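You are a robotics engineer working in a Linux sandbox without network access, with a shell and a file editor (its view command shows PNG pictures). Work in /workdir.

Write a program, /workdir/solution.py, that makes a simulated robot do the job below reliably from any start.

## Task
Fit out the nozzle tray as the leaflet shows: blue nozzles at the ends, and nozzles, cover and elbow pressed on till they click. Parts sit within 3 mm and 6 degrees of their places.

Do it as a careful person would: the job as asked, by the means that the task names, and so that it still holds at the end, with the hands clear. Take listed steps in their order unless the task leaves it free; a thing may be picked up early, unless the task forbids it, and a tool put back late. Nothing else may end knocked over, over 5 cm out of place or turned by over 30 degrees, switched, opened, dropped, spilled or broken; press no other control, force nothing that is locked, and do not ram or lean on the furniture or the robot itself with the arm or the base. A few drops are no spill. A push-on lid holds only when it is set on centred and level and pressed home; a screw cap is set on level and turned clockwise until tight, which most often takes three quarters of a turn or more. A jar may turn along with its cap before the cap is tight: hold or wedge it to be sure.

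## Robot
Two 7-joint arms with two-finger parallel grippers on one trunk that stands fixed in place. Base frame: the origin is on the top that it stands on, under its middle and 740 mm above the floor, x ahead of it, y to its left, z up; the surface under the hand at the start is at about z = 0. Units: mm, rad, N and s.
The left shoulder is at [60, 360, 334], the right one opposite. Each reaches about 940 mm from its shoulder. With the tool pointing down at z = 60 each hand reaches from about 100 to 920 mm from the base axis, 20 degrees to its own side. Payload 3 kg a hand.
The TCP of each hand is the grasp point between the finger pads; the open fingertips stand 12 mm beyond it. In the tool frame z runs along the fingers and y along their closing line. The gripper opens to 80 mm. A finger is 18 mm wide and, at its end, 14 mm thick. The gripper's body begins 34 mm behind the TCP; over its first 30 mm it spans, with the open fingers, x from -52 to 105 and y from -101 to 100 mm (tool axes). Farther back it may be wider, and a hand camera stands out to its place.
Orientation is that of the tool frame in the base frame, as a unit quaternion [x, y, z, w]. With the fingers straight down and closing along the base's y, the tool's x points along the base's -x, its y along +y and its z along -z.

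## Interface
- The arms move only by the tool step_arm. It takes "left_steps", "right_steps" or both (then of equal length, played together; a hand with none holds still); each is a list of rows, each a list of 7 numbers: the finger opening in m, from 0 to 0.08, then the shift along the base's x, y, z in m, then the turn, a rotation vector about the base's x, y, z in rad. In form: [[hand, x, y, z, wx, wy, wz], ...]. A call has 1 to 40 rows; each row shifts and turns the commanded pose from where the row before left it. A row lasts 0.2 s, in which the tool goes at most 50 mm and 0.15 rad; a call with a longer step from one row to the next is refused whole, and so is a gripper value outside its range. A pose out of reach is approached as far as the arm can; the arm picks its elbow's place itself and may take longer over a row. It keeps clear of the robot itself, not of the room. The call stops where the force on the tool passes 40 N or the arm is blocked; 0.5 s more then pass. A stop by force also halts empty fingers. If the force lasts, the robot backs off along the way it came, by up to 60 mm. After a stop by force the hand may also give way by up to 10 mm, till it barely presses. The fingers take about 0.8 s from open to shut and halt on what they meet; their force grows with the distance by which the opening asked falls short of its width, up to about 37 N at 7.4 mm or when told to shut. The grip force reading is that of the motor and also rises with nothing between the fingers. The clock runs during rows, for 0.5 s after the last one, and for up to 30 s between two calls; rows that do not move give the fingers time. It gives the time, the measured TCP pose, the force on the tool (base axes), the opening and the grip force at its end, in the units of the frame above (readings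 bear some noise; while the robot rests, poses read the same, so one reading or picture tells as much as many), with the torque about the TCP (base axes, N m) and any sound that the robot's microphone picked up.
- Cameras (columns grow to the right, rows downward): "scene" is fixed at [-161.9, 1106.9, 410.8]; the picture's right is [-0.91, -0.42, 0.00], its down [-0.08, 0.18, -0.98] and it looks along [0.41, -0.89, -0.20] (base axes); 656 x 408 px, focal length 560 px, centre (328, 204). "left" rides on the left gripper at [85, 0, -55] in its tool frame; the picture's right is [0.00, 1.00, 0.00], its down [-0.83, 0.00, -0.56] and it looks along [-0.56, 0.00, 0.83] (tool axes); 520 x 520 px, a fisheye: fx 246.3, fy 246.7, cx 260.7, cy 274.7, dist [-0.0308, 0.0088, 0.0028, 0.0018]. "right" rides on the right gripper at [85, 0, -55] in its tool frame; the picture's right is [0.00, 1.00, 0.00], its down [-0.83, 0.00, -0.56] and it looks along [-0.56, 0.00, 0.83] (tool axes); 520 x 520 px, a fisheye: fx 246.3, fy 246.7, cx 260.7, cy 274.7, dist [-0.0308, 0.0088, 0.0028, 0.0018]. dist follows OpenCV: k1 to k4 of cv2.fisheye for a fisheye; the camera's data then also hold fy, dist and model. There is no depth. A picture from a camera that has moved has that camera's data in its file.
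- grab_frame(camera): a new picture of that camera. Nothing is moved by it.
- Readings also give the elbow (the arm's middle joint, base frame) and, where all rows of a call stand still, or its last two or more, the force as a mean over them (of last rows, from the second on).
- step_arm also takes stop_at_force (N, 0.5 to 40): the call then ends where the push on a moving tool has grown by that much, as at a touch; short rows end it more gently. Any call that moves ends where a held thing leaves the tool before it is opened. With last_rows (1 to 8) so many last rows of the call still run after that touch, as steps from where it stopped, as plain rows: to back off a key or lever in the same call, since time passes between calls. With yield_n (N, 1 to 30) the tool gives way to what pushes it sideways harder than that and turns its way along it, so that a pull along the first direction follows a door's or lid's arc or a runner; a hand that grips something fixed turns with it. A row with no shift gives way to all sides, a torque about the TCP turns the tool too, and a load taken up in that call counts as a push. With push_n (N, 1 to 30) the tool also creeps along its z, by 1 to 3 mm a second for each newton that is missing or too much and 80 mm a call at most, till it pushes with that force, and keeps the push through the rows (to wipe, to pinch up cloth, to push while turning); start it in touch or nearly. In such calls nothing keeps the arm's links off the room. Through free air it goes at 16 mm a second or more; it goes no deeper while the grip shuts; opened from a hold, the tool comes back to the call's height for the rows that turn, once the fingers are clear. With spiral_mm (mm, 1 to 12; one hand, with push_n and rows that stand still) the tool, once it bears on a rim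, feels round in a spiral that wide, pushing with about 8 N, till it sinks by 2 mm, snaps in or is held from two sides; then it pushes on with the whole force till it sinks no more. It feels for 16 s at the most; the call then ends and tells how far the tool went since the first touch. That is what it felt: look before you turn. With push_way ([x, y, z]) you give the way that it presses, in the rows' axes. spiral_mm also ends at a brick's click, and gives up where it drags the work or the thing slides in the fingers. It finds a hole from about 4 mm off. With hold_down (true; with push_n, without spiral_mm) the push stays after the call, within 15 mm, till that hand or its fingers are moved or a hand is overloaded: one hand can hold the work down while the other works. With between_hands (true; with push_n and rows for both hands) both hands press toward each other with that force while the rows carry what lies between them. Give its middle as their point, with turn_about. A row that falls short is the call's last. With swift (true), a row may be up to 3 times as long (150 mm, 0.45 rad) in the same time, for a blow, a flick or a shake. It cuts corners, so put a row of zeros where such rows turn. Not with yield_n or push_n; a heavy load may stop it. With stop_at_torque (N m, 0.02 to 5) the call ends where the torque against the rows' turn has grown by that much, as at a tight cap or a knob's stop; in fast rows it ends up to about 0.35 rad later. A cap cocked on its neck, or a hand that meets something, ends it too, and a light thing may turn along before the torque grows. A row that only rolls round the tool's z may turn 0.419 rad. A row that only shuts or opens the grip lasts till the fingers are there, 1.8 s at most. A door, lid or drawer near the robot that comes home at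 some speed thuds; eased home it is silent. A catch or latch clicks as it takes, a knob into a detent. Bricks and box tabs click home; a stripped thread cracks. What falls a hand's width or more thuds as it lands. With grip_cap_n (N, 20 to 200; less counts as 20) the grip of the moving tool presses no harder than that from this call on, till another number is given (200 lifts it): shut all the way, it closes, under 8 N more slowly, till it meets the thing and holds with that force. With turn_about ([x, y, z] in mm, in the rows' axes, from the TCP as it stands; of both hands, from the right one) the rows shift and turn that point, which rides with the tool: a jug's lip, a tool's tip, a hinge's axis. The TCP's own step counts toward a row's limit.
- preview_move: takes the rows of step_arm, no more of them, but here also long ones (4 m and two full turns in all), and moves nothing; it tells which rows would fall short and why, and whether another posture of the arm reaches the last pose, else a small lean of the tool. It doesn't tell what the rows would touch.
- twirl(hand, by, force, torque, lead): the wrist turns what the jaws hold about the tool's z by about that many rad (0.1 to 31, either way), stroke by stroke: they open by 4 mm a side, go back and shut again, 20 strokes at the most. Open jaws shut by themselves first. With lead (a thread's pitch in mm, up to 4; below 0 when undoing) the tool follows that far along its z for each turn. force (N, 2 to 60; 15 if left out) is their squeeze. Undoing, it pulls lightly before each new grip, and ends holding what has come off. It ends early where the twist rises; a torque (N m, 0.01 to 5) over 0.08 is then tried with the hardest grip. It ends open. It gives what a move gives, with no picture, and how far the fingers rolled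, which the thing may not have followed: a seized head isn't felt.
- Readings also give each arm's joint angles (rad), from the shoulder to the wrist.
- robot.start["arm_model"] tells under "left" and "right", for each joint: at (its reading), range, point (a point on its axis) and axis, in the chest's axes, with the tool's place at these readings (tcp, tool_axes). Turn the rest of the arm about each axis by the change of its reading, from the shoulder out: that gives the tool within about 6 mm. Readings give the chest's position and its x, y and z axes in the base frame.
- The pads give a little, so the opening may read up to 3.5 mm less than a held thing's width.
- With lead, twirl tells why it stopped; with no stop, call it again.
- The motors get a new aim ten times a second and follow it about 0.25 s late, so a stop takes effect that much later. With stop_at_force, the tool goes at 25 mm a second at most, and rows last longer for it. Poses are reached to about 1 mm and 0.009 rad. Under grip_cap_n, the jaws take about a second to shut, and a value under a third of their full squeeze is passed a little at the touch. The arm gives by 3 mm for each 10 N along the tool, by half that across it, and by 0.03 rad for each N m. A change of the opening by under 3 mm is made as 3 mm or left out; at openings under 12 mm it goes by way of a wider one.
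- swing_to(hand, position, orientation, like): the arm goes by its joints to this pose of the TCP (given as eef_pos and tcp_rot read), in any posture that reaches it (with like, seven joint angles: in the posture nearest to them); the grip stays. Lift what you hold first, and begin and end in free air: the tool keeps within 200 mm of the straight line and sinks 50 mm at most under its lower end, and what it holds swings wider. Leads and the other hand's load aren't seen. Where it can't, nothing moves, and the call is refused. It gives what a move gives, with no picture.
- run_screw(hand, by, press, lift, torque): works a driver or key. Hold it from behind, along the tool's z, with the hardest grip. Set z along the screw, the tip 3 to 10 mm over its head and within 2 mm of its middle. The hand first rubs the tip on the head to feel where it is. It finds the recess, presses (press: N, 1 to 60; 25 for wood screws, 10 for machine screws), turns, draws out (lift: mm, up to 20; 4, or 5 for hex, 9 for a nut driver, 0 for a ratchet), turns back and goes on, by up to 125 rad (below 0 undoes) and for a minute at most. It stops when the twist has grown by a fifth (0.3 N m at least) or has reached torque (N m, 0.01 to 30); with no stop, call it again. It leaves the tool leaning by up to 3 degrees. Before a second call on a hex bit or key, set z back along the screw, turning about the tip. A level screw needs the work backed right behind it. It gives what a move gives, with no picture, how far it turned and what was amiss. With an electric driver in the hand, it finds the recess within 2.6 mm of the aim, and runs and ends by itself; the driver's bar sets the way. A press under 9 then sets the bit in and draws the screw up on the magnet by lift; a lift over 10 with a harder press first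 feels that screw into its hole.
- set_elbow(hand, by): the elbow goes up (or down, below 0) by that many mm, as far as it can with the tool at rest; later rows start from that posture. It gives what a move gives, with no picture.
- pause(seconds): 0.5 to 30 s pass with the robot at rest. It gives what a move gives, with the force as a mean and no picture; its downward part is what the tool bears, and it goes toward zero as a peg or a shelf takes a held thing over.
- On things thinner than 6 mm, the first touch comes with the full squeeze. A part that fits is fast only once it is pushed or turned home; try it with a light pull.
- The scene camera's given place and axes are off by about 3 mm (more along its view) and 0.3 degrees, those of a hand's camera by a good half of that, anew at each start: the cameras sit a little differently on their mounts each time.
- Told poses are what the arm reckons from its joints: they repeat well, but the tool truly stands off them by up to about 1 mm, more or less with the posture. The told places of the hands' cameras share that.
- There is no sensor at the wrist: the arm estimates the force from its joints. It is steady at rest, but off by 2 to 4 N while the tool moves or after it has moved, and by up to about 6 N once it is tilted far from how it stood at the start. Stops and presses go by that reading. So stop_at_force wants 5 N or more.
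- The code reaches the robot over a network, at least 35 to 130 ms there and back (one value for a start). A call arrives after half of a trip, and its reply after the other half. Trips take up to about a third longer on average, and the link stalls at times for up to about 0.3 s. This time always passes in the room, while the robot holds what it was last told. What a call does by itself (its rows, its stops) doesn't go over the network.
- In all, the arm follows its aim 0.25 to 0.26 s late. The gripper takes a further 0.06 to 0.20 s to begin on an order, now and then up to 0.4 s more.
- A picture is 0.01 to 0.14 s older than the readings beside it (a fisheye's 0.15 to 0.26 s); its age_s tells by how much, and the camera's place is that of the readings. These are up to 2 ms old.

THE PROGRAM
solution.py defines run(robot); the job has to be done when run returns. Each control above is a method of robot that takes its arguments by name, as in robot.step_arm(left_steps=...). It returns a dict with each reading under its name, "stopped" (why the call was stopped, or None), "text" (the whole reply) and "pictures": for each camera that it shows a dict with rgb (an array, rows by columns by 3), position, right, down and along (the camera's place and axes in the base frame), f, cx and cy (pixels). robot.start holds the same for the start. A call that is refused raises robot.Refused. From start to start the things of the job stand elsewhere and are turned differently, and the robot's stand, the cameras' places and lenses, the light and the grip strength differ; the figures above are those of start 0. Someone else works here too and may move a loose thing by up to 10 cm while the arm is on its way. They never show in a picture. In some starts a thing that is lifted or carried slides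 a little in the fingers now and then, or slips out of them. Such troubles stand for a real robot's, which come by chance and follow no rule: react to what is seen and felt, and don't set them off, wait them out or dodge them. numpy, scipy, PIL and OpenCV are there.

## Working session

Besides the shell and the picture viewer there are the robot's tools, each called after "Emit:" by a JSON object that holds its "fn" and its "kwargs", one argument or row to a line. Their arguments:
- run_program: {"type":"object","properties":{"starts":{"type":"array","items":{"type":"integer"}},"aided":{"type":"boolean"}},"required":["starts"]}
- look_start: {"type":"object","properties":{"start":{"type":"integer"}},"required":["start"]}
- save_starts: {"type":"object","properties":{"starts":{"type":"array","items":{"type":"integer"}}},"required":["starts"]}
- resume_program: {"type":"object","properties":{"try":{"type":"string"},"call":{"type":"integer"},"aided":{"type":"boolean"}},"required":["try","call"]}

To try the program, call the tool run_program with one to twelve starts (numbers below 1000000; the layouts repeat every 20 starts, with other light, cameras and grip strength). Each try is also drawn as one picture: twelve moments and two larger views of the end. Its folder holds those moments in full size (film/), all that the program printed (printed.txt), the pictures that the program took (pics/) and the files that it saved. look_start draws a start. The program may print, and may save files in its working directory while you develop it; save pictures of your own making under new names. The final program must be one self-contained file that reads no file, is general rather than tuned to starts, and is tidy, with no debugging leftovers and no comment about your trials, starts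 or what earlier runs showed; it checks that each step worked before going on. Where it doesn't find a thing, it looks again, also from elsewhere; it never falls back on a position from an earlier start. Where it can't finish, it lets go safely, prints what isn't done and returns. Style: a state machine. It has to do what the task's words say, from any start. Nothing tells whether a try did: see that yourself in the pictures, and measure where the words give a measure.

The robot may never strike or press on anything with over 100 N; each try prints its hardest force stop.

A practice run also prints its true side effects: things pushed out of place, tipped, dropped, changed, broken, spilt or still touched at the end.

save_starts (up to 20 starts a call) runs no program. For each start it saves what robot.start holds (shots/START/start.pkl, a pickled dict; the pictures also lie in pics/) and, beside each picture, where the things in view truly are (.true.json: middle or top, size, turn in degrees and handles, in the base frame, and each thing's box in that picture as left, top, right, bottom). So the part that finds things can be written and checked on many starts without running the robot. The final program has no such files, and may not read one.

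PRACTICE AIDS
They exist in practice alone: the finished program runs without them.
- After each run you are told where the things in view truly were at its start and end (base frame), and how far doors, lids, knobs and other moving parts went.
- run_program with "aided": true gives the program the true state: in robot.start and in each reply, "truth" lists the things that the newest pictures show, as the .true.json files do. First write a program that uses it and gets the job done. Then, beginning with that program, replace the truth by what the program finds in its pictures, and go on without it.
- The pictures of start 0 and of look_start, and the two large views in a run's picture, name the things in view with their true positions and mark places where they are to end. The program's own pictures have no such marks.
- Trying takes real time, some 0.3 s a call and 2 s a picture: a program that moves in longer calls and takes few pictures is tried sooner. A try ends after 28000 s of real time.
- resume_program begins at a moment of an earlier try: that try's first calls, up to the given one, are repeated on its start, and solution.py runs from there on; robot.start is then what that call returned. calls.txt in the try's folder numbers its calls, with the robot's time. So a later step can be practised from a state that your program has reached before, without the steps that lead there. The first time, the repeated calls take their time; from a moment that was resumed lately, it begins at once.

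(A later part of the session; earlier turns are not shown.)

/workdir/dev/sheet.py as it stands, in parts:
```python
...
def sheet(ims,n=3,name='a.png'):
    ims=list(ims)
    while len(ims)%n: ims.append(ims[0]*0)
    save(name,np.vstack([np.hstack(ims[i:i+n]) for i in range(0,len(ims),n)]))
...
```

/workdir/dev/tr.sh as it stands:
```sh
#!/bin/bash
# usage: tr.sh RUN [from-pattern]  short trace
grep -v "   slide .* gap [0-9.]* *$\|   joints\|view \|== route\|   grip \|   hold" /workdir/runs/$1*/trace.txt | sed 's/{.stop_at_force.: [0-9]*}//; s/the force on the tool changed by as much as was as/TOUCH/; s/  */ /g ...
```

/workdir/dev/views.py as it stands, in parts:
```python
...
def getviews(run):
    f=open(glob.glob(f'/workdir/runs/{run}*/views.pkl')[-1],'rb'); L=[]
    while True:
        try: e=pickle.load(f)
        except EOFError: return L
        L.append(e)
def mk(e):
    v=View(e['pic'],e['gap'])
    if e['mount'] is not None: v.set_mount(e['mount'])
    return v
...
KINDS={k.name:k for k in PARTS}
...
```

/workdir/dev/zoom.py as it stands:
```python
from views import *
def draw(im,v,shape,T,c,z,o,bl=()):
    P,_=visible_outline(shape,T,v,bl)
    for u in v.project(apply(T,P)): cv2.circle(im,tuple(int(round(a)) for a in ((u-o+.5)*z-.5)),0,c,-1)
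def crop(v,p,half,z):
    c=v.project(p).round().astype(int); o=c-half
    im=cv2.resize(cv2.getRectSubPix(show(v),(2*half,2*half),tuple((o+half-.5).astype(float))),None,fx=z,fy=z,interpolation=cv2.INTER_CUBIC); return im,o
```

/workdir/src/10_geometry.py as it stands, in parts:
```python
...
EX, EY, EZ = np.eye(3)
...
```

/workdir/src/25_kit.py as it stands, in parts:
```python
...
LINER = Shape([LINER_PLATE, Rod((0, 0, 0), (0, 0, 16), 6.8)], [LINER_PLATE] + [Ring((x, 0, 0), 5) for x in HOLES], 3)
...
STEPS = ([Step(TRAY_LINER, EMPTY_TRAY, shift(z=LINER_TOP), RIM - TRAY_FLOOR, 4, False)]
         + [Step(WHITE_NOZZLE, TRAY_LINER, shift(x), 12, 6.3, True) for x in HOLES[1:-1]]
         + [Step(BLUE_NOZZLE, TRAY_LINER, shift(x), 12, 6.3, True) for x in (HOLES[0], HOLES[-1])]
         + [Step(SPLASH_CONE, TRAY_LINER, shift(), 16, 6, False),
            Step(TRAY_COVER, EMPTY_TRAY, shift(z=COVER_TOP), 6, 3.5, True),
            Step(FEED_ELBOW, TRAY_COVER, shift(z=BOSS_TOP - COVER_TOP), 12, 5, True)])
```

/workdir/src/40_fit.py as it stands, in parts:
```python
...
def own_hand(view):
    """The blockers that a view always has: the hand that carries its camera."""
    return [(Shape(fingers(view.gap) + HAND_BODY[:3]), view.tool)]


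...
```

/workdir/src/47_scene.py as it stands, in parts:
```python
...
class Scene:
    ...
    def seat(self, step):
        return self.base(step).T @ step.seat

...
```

View /workdir/v/m1.png

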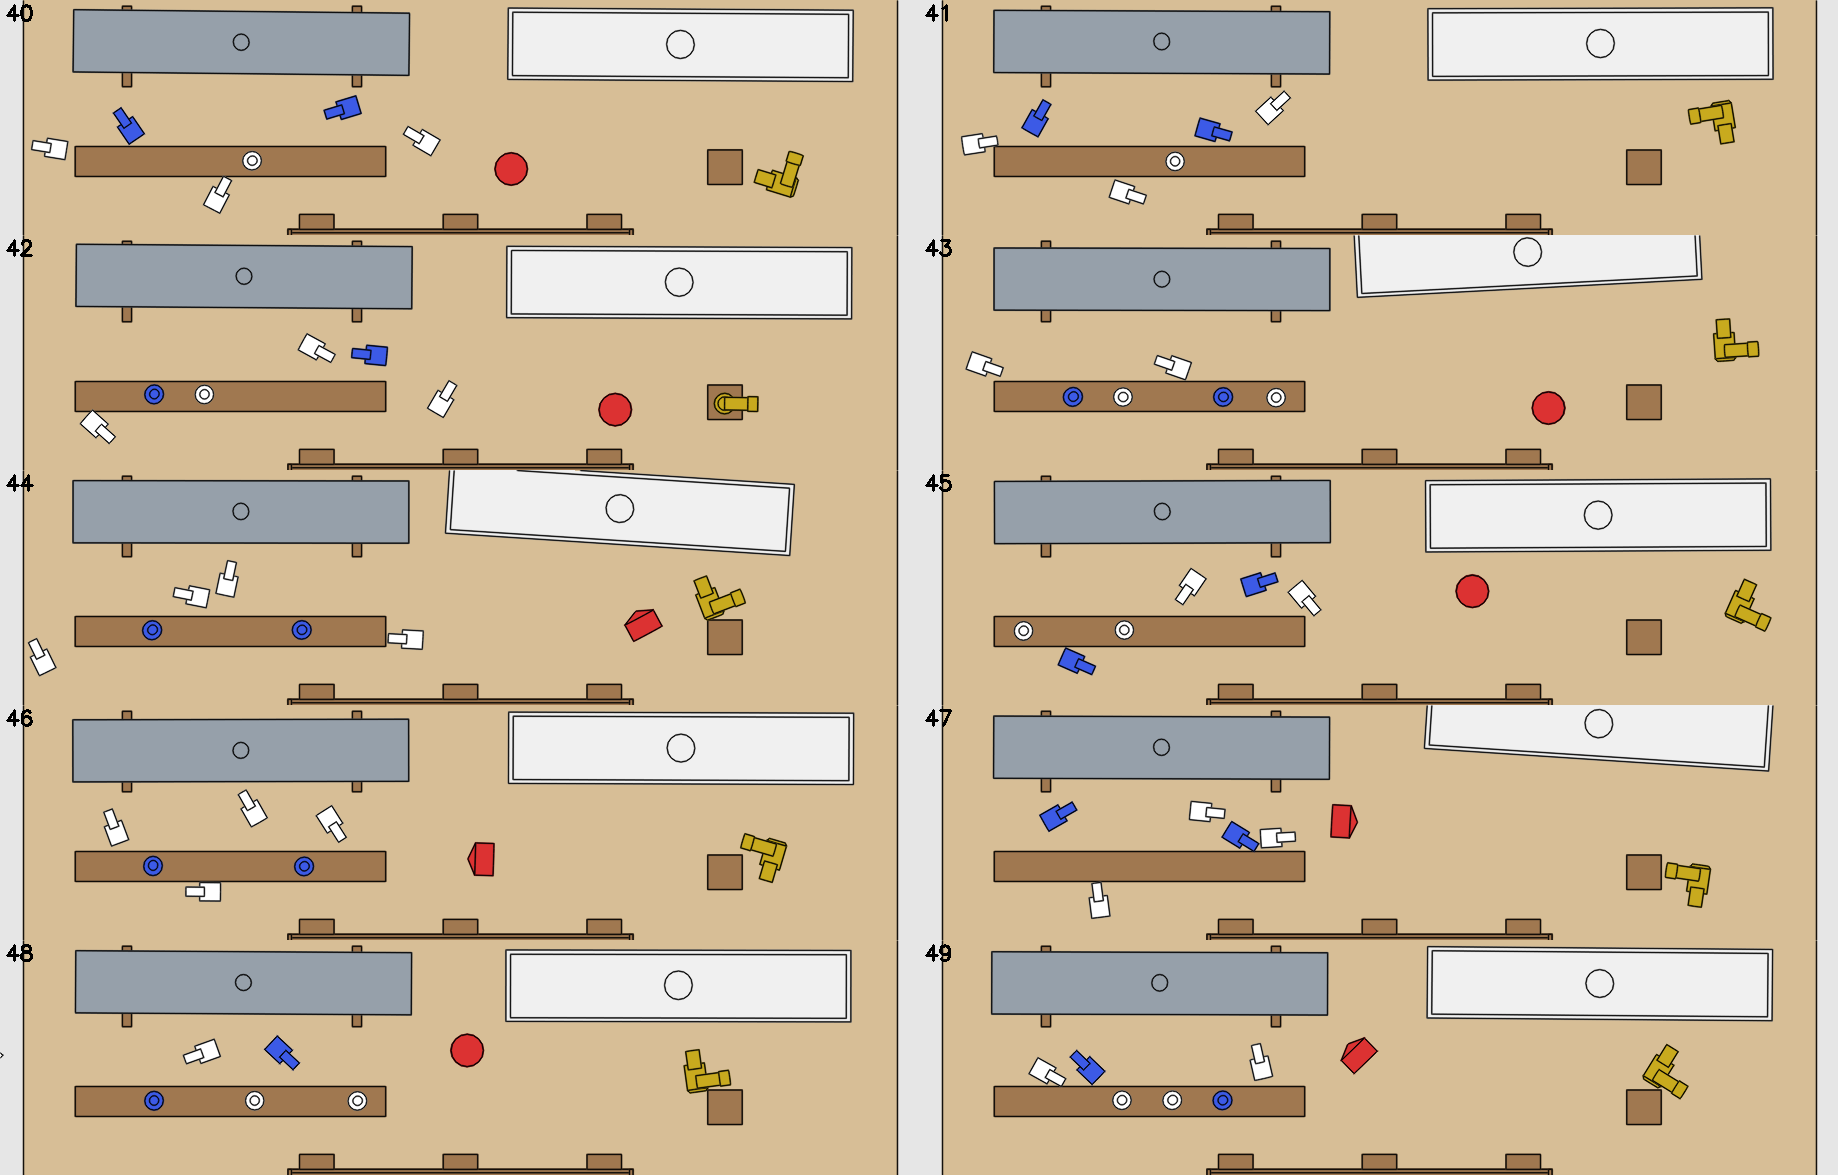

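View /workdir/v/a.png

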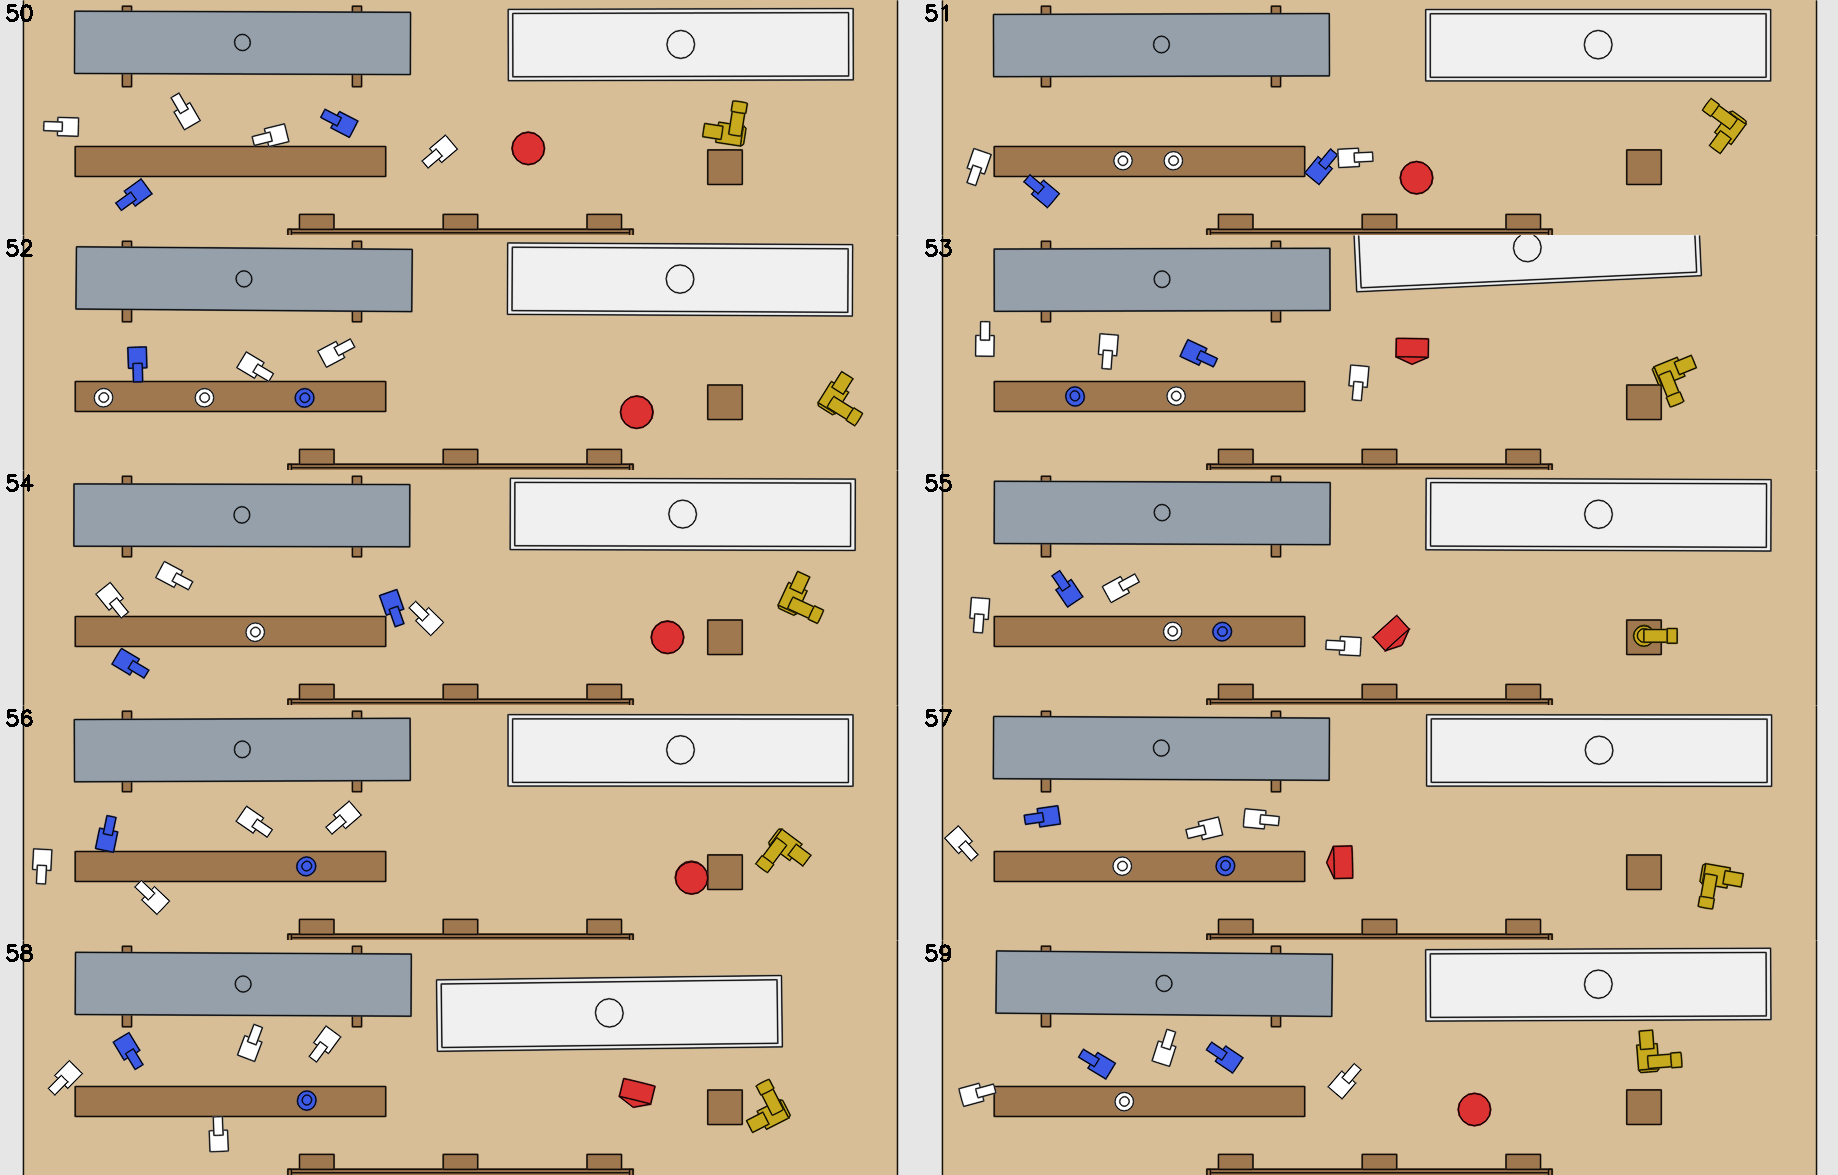

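```bash
cd /workdir; grep -l spiral runs/*/trace.txt runs/*/printed.txt 2>/dev/null; grep -h spiral runs/*/trace.txt | cut -c1-330 | head -20; for s in 28 21; do echo "#### $s"; dev/tr.sh 033_start$s | grep -A14 "== present \[\(white\|blue\)" | grep -v "^--" | cut -c1-150| head -120; done
```

```text
runs/015_start23/trace.txt
runs/020_start23/trace.txt
runs/021_start23/trace.txt
   insert left {'push_n': 10, 'spiral_mm': 4} at [ 247.4 -109.1   58.4] goal [ 250.3 -111.    63.9] F [0.0, -0.7, 0.1] gap 12.8  stopped in row 3 (left hand): it sank and bears again, or is held from two sides; the commanded pose is now th [2.443, -4.712]
   insert left {'push_n': 10, 'spiral_mm': 4} at [ 250.3 -112.3   66. ] goal [ 258.1 -108.3   69.3] F [1.4, 0.2, 2.5] gap 12.9  stopped in row 3 (left hand): it sank and bears again, or is held from two sides; the commanded pose is now th 2.094, -4.538]
   insert right {'push_n': 10, 'spiral_mm': 4} at [251.6 -28.8  55.1] goal [253.4 -30.1  59.5] F [-2.1, -0.8, 10.9] gap 14.5   ['the right tool went since the first touch: [-1.2, 0.9, -4.2]']
   insert right {'push_n': 10, 'spiral_mm': 4} at [247.8 -26.3  54.9] goal [249.3 -29.4  59.7] F [-1.4, -2.7, 7.3] gap 14.6   ['the right tool went since the first touch: [-1.6, 2.9, -4.9]']
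   insert right {'push_n': 10, 'spiral_mm': 4} at [250.3 -74.8  56.1] goal [250.6 -73.2  57.9] F [1.2, -1.4, 1.1] gap 15.0  it sank and bears again, or is held from two sides ['the right tool went since the first touch: [-0.6, -2.0, -1.8]']
#### 28
== present [white nozzle] t=91.6 call=38
 fit find_in_hand drip sup 0.67 at [217.9 -11.4 102.4] d [0. 0.1 0.1] ERR [-0.1 -1.5 -0.6] tilt 0.3/2 yaw 45.5/-45.0
 fit find_in_hand drip sup 0.65 at [217. -11. 101.6] d [-0.6 0.4 -0.7] ERR [-1.1 -0.9 -1.4] tilt 4.1/2 yaw 45.6/-45.0
 fit find_base liner sup 0.95 at [250.7 -109.6 34. ] d [-0.4 0.1 -0. ] ERR [0.7 -0.6 -0. ] tilt 0.0/0 yaw -89.9/90.0
 fit find_in_hand drip sup 0.75 at [250.4 -29.8 54.2] d [-0. -0.1 0. ] ERR [0.4 -1.8 -0.8] tilt 0.2/2 yaw 45.3/-45.0
 fit find_in_hand drip sup 0.70 at [251.3 -30.2 55. ] d [-0.6 0.4 -0.2] ERR [1.2 -2.1 -0. ] tilt 1.3/2 yaw 45.2/-45.0
 fit find_base liner sup 0.93 at [250.5 -110.3 34. ] d [-0.2 0.3 -0. ] ERR [0.5 -1.3 -0. ] tilt 0.0/0 yaw -89.9/90.0
== insert [white nozzle] t=96.6 call=42
 feel right at [249.7 -30.6 58.6] goal [249.9 -30. 53.1] F [-0.9, -0.2, 1.5] gap 14.8 TOUCH 
 push right at [249.7 -30.6 58.6] goal [249.9 -30.1 56.6] F [-1.0, -0.8, 4.6] gap 14.8 
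 push right at [249.7 -30.5 58.5] goal [249.9 -30.1 54.6] F [-1.9, -2.4, 10.6] gap 14.8 
 push right at [249.8 -30.5 57.5] goal [249.9 -30.1 52.6] F [-0.1, -1.0, 15.3] gap 14.8 
 push right at [249.8 -30.6 54.6] goal [249.9 -30.1 50.6] F [-1.8, -2.8, 14.8] gap 14.8 snap 
 push right at [249.8 -30.6 54.6] goal [249.9 -30.1 53.8] F [-0.7, -0.3, 6.4] gap 14.8 
== press [white nozzle] t=108.2 call=51
== present [white nozzle] t=132.2 call=68
 fit find_in_hand drip sup 0.68 at [219.6 -56.8 102. ] d [0.1 0.1 0. ] ERR [0.6 -1.8 -1. ] tilt 0.4/2 yaw 59.8/-30.0
 fit find_in_hand drip sup 0.66 at [219.7 -56.8 101.7] d [0.4 -0. -0.3] ERR [0.4 -1.7 -1.4] tilt 5.7/2 yaw 60.0/-30.0
 fit find_base liner sup 0.94 at [250.6 -110.2 33.8] d [0.1 0. -0.2] ERR [0.6 -1.2 -0.2] tilt 0.0/0 yaw -89.7/90.0
 fit find_in_hand drip sup 0.69 at [250. -74.4 53.5] d [-0. -0.1 0. ] ERR [-0.1 -1.4 -0.5] tilt 0.2/2 yaw 60.5/-30.0
 fit find_in_hand drip sup 0.66 at [251.4 -75.1 54.5] d [-0.1 0.1 -0. ] ERR [1.1 -1.9 0.5] tilt 5.0/2 yaw 60.2/-30.0
 fit find_base liner sup 0.90 at [250.3 -110.2 33.7] d [-0.3 0. -0.3] ERR [0.3 -1.2 -0.3] tilt 0.0/0 yaw -89.8/90.0
== insert [white nozzle] t=137.6 call=72
 feel right at [249.8 -74.5 59.1] goal [249.8 -74. 53.2] F [-1.7, 0.4, -0.2] gap 15.3 TOUCH 
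 push right at [249.8 -74.5 58.9] goal [249.8 -74.1 57.1] F [-2.0, -0.6, 4.3] gap 15.3 
 push right at [249.8 -74.5 58.9] goal [249.8 -74.1 55.1] F [-2.7, -2.2, 10.8] gap 15.3 
 push right at [249.9 -74.2 57.8] goal [249.8 -74.1 53.1] F [-0.7, -4.6, 14.9] gap 15.3 
 push right at [249.9 -74.5 56.1] goal [249.8 -74.1 51.1] F [0.8, -5.2, 14.2] gap 15.3 
 push right at [250.1 -74.4 53.9] goal [249.8 -74.1 49.1] F [1.3, -4.4, 16.2] gap 15.3 snap 
 push right at [250.1 -74.5 53.9] goal [249.8 -74.1 52.7] F [2.3, -1.8, 5.9] gap 15.3 
== present [white nozzle] t=208.9 call=115
 fit find_in_hand drip sup 0.75 at [220.6 -163.4 101.2] d [0.1 -0.1 -0.2] ERR [0.5 -0.4 0.2] tilt 0.4/1 yaw 30.5/-48.0
 fit find_in_hand drip sup 0.59 at [220.7 -163.2 101.1] d [-0.4 -0.3 -0.3] ERR [0.5 -0.3 0.1] tilt 4.5/1 yaw 30.5/-48.0
 fit find_base liner sup 0.77 at [249.4 -109. 34. ] d [0. 0.2 -0. ] ERR [-0.6 0.1 -0. ] tilt 0.0/0 yaw -89.8/90.0
 fit find_in_hand drip sup 0.72 at [250.2 -144.8 53.9] d [0. -0. 0.] ERR [0.2 0.2 -0.1] tilt 0.3/1 yaw 29.9/-49.0
 fit find_in_hand drip sup 0.70 at [250.2 -144.7 53.6] d [0.5 0.3 0.6] ERR [-0. 0.2 -0.5] tilt 6.0/1 yaw 29.0/-49.0
 fit find_base liner sup 0.80 at [249.8 -108.4 33.9] d [-0.6 -0.5 -0.1] ERR [-0.2 0.6 -0.1] tilt 0.0/0 yaw -89.9/90.0
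== insert [white nozzle] t=216.0 call=119
 feel left at [250.2 -144.3 59.9] goal [249.8 -144.3 53.2] F [-0.6, -0.8, 2.8] gap 15.0 TOUCH 
 push left at [250.2 -144.4 59.9] goal [249.8 -144.3 57.9] F [-1.4, 1.3, 7.8] gap 15.0 
 push left at [250.2 -144.4 59.5] goal [249.8 -144.3 55.9] F [-0.7, 0.7, 10.7] gap 15.0 
 push left at [250.1 -144.8 59.1] goal [249.8 -144.3 53.9] F [-1.0, 1.3, 12.6] gap 15.0 
 push left at [250.5 -145.1 58.3] goal [249.8 -144.3 51.9] F [-1.5, 2.4, 15.8] gap 14.8 
 push left at [250.5 -145.3 57.6] goal [249.8 -144.3 49.9] F [-2.1, 3.4, 18.0] gap 14.8 
 push left at [250.4 -145.3 54.6] goal [249.8 -144.3 47.9] F [-1.7, 2.2, 16.0] gap 14.8 snap 
== present [white nozzle] t=370.7 call=192
 fit find_in_hand drip sup 0.77 at [220.5 -206.3 102.3] d [-0. -0. -0.] ERR [-0.5 -0.3 -0.7] tilt 0.2/1 yaw 30.2/54.0
 fit find_in_hand drip sup 0.63 at [219.6 -206.7 101.5] d [0.2 0.2 0.1] ERR [-1.6 -0.9 -1.5] tilt 4.2/1 yaw 30.3/54.0
 fit find_base liner sup 0.75 at [248.9 -108.9 33.5] d [0.1 -0.4 -0.5] ERR [-0.1 0.1 -0.5] tilt 0.0/0 yaw -90.0/90.0
 fit find_in_hand drip sup 0.58 at [249.2 -189.4 52.1] d [0. 0.4 -1.1] ERR [-0.8 -0.5 0.1] tilt 0.3/2 yaw 30.5/53.0
 fit find_in_hand drip sup 0.78 at [249.7 -189.2 52.3] d [-0.3 0.2 0.1] ERR [-0.2 -0.2 0.3] tilt 0.8/2 yaw 30.5/53.0
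 fit find_base liner sup 0.74 at [248.9 -109.1 33.7] d [-0. -0.2 -0.3] ERR [-0.1 -0.1 -0.3] tilt 0.0/0 yaw -90.0/90.0
== insert [white nozzle] t=377.9 call=196
 feel left at [248.1 -190.3 61. ] goal [247.7 -189.8 53.8] F [0.4, 0.3, 2.6] gap 14.6 TOUCH 
 push left at [248.1 -190.5 61. ] goal [247.8 -189.9 59. ] F [-0.2, 1.8, 7.5] gap 14.6 
 push left at [248.2 -190.7 61. ] goal [247.8 -189.9 57. ] F [-0.4, 2.4, 9.8] gap 14.6 
 push left at [248.2 -190.9 59.9] goal [247.8 -189.9 55. ] F [-0.1, 2.0, 13.1] gap 14.6 
 push left at [248.2 -190.9 59.6] goal [247.8 -189.9 53. ] F [-0.3, 3.3, 15.5] gap 14.6 
 push left at [248.4 -190.9 57.2] goal [247.8 -189.9 51. ] F [-0.2, 4.0, 16.1] gap 14.6 
 push left at [248.4 -190.9 55.9] goal [247.8 -189.9 49. ] F [-0.1, 4.1, 16.2] gap 14.6 snap 
== present [blue nozzle] t=424.1 call=225
 slide right at [292.8 103.8 122.2] goal [239.9 49.4 122. ] F [-0.5, 1.9, -0.3] gap 0.0 the held thing left the tool; the commanded pose i 
 !! Trouble the right arm was halted: stopped in row 4 (right hand): the held thing left the tool; the commanded pose is now the measured one
== recover [blue nozzle] t=425.7 call=226
== choose [blue nozzle] t=428.4 call=228
 part [379.8 44. 19.5] up=False sc=0.86 grip right cost 17.2 w16 o23 at [375.3 39.2 25.7] yaw 47 lean 0 room -0.9 cpu 0.4
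== inspect [blue nozzle] t=428.4 call=228
 part [380.1 43.9 19.5] up=False sc=0.84 grip right cost 16.8 w16 o23 at [375.5 39.1 25.5] yaw 46 lean 0 room -0.6 cpu 1.4
== free [blue nozzle] t=431.4 call=230
 feel left at [382.1 47.1 39.2] goal [380.8 47.8 35.5] F [-0.3, 0.7, 2.0] gap 0.0 TOUCH 
== choose [blue nozzle] t=450.2 call=236
 part [399.7 43.9 19.5] up=False sc=0.84 grip right cost 1.2 w8 o20 at [389. 32.6 25.5] yaw 46 lean 0 room 3.5 cpu 0.8
== inspect [blue nozzle] t=450.2 call=236
 part [405.8 43.2 19.2] up=False sc=0.78 grip right cost 3.0 w8 o20 at [395.2 31.8 27.8] yaw 47 lean 0 room 3.8 cpu 1.3
== approach [blue nozzle] t=459.5 call=239
== present [blue nozzle] t=501.9 call=261
 fit find_in_hand drip sup 0.80 at [249.4 -19.9 102.1] d [-0.1 -0.1 0.3] ERR [-0.6 -0.9 -0.9] tilt 0.2/1 yaw 90.1/-56.0
 fit find_in_hand drip sup 0.81 at [249.4 -19.7 102.4] d [-0. -0.9 -0.3] ERR [-0.6 -0.6 -0.6] tilt 0.8/1 yaw 90.2/-56.0
 fit find_base liner sup 0.73 at [248.6 -109.6 33.6] d [-0.3 -0.5 -0.4] ERR [-0.4 0.4 -0.4] tilt 0.0/0 yaw -90.1/90.0
 fit find_in_hand drip sup 0.78 at [249.1 14.6 53.4] d [0. -0.1 0.1] ERR [-0.9 -0.4 -1.6] tilt 0.2/1 yaw 90.2/-56.0
 fit find_in_hand drip sup 0.79 at [249.2 14.1 53.2] d [0.1 -0.5 -0.2] ERR [-0.8 -0.8 -1.8] tilt 0.5/1 yaw 90.1/-56.0
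 fit find_base liner sup 0.69 at [248.3 -108.6 33.5] d [-0.4 1. -0.5] ERR [-0.7 1.4 -0.5] tilt 0.0/0 yaw -89.9/90.0
== insert [blue nozzle] t=507.6 call=265
 feel left at [248.7 15.3 60.7] goal [248.1 15. 52.6] F [0.7, -0.1, 1.9] gap 15.0 TOUCH 
 push left at [248.8 15.2 60.7] goal [248.2 15. 58.7] F [-0.1, 1.4, 8.0] gap 15.0 
 push left at [248.9 14.8 60.6] goal [248.2 15. 56.7] F [-0.7, 2.2, 13.2] gap 15.0 
 push left at [248.9 13.8 60.5] goal [248.2 15. 54.7] F [-0.5, 0.8, 17.1] gap 15.0 
 push left at [249.3 12.9 59.9] goal [248.2 15. 52.7] F [0.0, -0.1, 19.3] gap 15.0 
 push left at [249.5 11.8 59.5] goal [248.2 15. 50.7] F [-0.4, -1.0, 23.8] gap 14.8 
 push left at [249.3 12.2 59.5] goal [248.2 15. 56.6] F [1.7, -3.4, 8.1] gap 14.8 
== present [blue nozzle] t=518.9 call=275
 fit find_in_hand drip sup 0.51 at [247.7 -19.8 103. ] d [-0.2 -0. 0.1] ERR [-0.3 0.2 -1. ] tilt 0.2/2 yaw 91.0/-59.0
 fit find_in_hand drip sup 0.60 at [247.6 -19.5 103.1] d [-0.3 -0. -0.1] ERR [-0.4 0.3 -0.9] tilt 4.6/2 yaw 90.9/-59.0
 fit find_base liner sup 0.58 at [247.6 -108.3 33.6] d [0.4 -0.7 -0.4] ERR [-1.4 -0.3 -0.4] tilt 0.1/0 yaw -90.1/90.0
 fit find_in_hand drip sup 0.50 at [247.2 15.8 53.1] d [-0.2 0. -0.2] ERR [-0.8 -0.2 -0.9] tilt 0.2/1 yaw 90.5/-60.0
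 fit find_in_hand drip sup 0.75 at [247.3 13.7 52.2] d [-0.1 -0.3 -0.2] ERR [-0.7 -2.2 -1.8] tilt 3.0/1 yaw 90.1/-60.0
 fit find_base liner sup 0.80 at [247.5 -105.7 33.9] d [-0.1 0.5 -0.1] ERR [-1.5 2.3 -0.1] tilt 0.0/0 yaw -90.0/90.0
== insert [blue nozzle] t=522.7 call=279
 feel left at [247.9 18.8 64. ] goal [247.8 19. 52.8] F [0.5, 0.4, 4.4] gap 14.8 TOUCH 
 !! Trouble it has landed 10 mm above its seat and 0 mm beside it
== recover [blue nozzle] t=525.8 call=281
== present [blue nozzle] t=527.2 call=282
 fit find_in_hand drip sup 0.66 at [237.2 -15.1 101.7] d [0.2 -0.1 0.1] ERR [-0.8 -1.1 -2.3] tilt 0.3/2 yaw 75.0/-75.0
 fit find_in_hand drip sup 0.74 at [237.4 -14.6 102.1] d [0.3 0.5 0.5] ERR [-0.7 -0.5 -1.9] tilt 0.3/2 yaw 75.1/-75.0
 fit find_base liner sup 0.69 at [247.7 -108.3 33.9] d [0.2 -0.6 -0.1] ERR [-1.3 -0.3 -0.1] tilt 0.0/0 yaw -90.1/90.0
 fit find_in_hand drip sup 0.56 at [248. 15.4 53.7] d [-0.1 0. -0.1] ERR [-1. -1.6 -2.3] tilt 0.1/2 yaw 75.1/-75.0
 fit find_in_hand drip sup 0.63 at [248.3 16.7 55. ] d [0. 0.3 0.3] ERR [-0.6 -0.2 -1. ] tilt 1.1/2 yaw 75.1/-75.0
 fit find_base liner sup 0.46 at [247.7 -108.6 33.8] d [-0. -0.3 -0.2] ERR [-1.3 -0.6 -0.2] tilt 0.0/0 yaw -90.1/90.0
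== insert [blue nozzle] t=531.1 call=286
 feel left at [248.5 17.4 64. ] goal [248.6 17.5 52.6] F [1.0, 0.0, 0.3] gap 14.8 TOUCH 
 !! Trouble it has landed 10 mm above its seat and 1 mm beside it
== finish [blue nozzle] t=534.2 call=288
== lay_down [blue nozzle] t=535.6 call=289
 feel left at [417.7 28.6 42.8] goal [418.3 29.7 43. ] F [0.6, 0.3, 2.8] gap 14.8 
END 547.3 ['blue nozzle', 'blue nozzle', 'cone', 'cover', 'elbow']
#### 21
== present [white nozzle] t=90.8 call=38
 fit find_in_hand drip sup 0.78 at [221.6 -10.8 101.6] d [-0. -0. -0.1] ERR [-0.4 1.2 0.6] tilt 0.2/1 yaw 44.5/-50.0
 fit find_in_hand drip sup 0.61 at [220.3 -10. 100.4] d [-0.3 0.2 -0.2] ERR [-1.9 2.1 -0.6] tilt 3.5/1 yaw 44.3/-50.0
 fit find_base liner sup 0.95 at [250. -107.8 34.1] d [0.2 0.3 0.1] ERR [-0. 1.3 0.1] tilt 0.0/0 yaw -90.3/90.0
 fit find_in_hand drip sup 0.79 at [250.2 -28.1 54.2] d [0. 0. 0.] ERR [-0.8 0.9 0.2] tilt 0.1/1 yaw 44.6/-50.0
 fit find_in_hand drip sup 0.68 at [251.4 -28.8 55. ] d [-0.3 0.3 -0.2] ERR [0.2 0.3 1. ] tilt 4.1/1 yaw 44.8/-50.0
 fit find_base liner sup 0.88 at [249.8 -108.1 34.4] d [-0.1 -0.4 0.4] ERR [-0.2 0.9 0.4] tilt 0.0/0 yaw -90.4/90.0
== insert [white nozzle] t=95.7 call=42
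 feel right at [250.3 -28.2 60.5] goal [250.1 -28. 54.1] F [-2.1, -2.0, 5.9] gap 14.4 TOUCH 
 push right at [250.4 -28. 60.5] goal [250.1 -27.9 58.5] F [-1.3, -3.3, 4.8] gap 14.4 
 push right at [250.4 -28.1 60.1] goal [250.1 -27.9 56.5] F [-1.4, -3.2, 10.4] gap 14.4 
 push right at [250.4 -28.2 59. ] goal [250.1 -27.9 54.5] F [-1.7, -4.4, 14.1] gap 14.4 
 push right at [250.4 -28.1 57.4] goal [250.1 -27.9 52.5] F [-2.1, -4.5, 14.5] gap 14.4 
 push right at [249.9 -28.2 55.2] goal [250.1 -27.9 50.5] F [-2.1, -4.4, 15.5] gap 14.4 snap 
 push right at [249.9 -28.2 55.2] goal [250.1 -27.9 54. ] F [-0.8, -1.9, 5.7] gap 14.4 
== present [white nozzle] t=177.7 call=91
 fit find_in_hand drip sup 0.73 at [219.4 -88.8 101.3] d [-0.1 0. 0.2] ERR [1.4 1.3 0.3] tilt 0.2/1 yaw 29.5/14.0
 fit find_in_hand drip sup 0.86 at [218. -89.7 100.2] d [0.2 0.1 0.2] ERR [0. 0.4 -0.8] tilt 0.5/1 yaw 29.5/14.0
 fit find_base liner sup 0.92 at [251.1 -108.8 33.6] d [0.3 0.3 -0.4] ERR [0.1 0.2 -0.4] tilt 0.1/0 yaw -90.3/90.0
 fit find_in_hand drip sup 0.80 at [251.7 -71.7 53.5] d [-0.1 0. 0.1] ERR [1.7 0.3 0.5] tilt 0.1/1 yaw 29.5/14.0
 fit find_in_hand drip sup 0.66 at [251.5 -71.9 53.1] d [0.8 0.5 0.7] ERR [1.3 -0. 0.1] tilt 4.4/1 yaw 30.0/14.0
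 fit find_base liner sup 0.97 at [250.9 -109.1 33.7] d [-0.2 -0.3 -0.3] ERR [-0.1 -0.1 -0.3] tilt 0.1/0 yaw -90.4/90.0
== insert [white nozzle] t=184.7 call=95
 feel left at [251.8 -72.6 61.1] goal [251.7 -72.9 52.8] F [-0.8, -0.2, -0.3] gap 14.7 TOUCH 
 push left at [251.9 -72.9 60.5] goal [251.7 -72.9 59.1] F [-0.6, 0.2, 3.0] gap 14.7 
 push left at [251.9 -72.9 60.5] goal [251.7 -72.9 57.1] F [-1.5, 1.6, 7.5] gap 14.7 
 push left at [251.9 -73. 59.9] goal [251.7 -72.9 55.1] F [-1.5, 3.1, 11.3] gap 14.7 
 push left at [252.2 -73.5 59.2] goal [251.7 -72.9 53.1] F [-2.5, 5.2, 15.0] gap 14.7 
 push left at [252.3 -73.5 58.3] goal [251.7 -72.9 51.1] F [-3.1, 3.1, 18.7] gap 14.7 
 push left at [252.2 -73.5 57.9] goal [251.7 -72.9 49.1] F [-2.3, 3.7, 21.3] gap 14.7 
```

```bash
cd /workdir; grep -n "view .*present\|== present" runs/033_start28/trace.txt | cut -c1-120; cd dev; cat > z2.py <<'E'
from zoom import *
# usage: z2.py RUN half zoom views...   crop about the seat with tray/liner overlay
L=getviews(sys.argv[1]); half,z=int(sys.argv[2]),int(sys.argv[3]); top=[];bot=[]
for i in map(int,sys.argv[4:]):
    e=L[i]; v=mk(e); n=L[i+1]; F=dict(n['fitted']); k=KINDS[e['part'][0]]; T=v.tool@e['hold']
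    st=STEPS[len(e['fitted'])]; seat=F['liner']@st.seat
    im,o=crop(v,seat[:3,3]+6*EZ,half,z); top.append(im.copy()); draw(im,v,k.shape,T,(255,0,255),z,o,own_hand(v)); draw(im,v,LINER,F['liner'],(0,255,0),z,o,own_hand(v)); bot.append(im)
sheet(top+bot,len(top))
E
```

```text
31:== present [liner] t=43.4 call=18
33:   view 8 left present tool [ 212.3 -111.2  122.1] aimerr [-0.2 -0.2  0.1]
39:   view 9 left present tool [ 249.1 -109.7   83.9] aimerr [ 0.2  0.  -0.7]
71:== present [white nozzle] t=91.6 call=38
73:   view 13 right present tool [217.4 -11.3 122.5] aimerr [-0.2 -0.1  0.4]
79:   view 14 right present tool [249.9 -29.5  74.2] aimerr [-0.1 -0.2  0.2]
122:== present [white nozzle] t=132.2 call=68
124:   view 18 right present tool [219.1 -56.8 122.5] aimerr [-0.4  0.   0.4]
130:   view 19 right present tool [249.5 -74.3  74. ] aimerr [-0.4 -0.1 -0.3]
193:== present [white nozzle] t=208.9 call=115
195:   view 24 left present tool [ 220.4 -163.3  121.4] aimerr [ 0.2  0.3 -0.3]
201:   view 25 left present tool [ 250.1 -144.7   74.2] aimerr [ 0.5  0.2 -0.1]
313:== present [white nozzle] t=370.7 call=192
315:   view 34 left present tool [ 220.2 -206.5  122.5] aimerr [ 0.7 -0.2  0.4]
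321:   view 35 left present tool [ 248.9 -190.    73.4] aimerr [ 0.2 -0.6 -0.2]
367:== present [blue nozzle] t=424.1 call=225
423:== present [blue nozzle] t=501.9 call=261
425:   view 43 left present tool [249.5 -20.4 122.2] aimerr [0.5 0.2 0.1]
431:   view 44 left present tool [249.2  14.2  73.5] aimerr [ 0.3  0.2 -0.2]
453:== present [blue nozzle] t=518.9 call=275
455:   view 46 left present tool [247.9 -20.  121.8] aimerr [-0.3 -0.2 -0.2]
461:   view 47 left present tool [247.5  15.5  72.1] aimerr [-0.2 -0.1 -0.4]
473:== present [blue nozzle] t=527.2 call=282
475:   view 48 left present tool [237.4 -14.4 121.6] aimerr [-0.5  0.2 -0.2]
481:   view 49 left present tool [248.3  16.1  73.6] aimerr [ 0.  -0.2 -0.2]
```

```bash
cd /workdir/dev; python z2.py 033_start28 70 3 14 43 44 47
```

```text
(no output)
```

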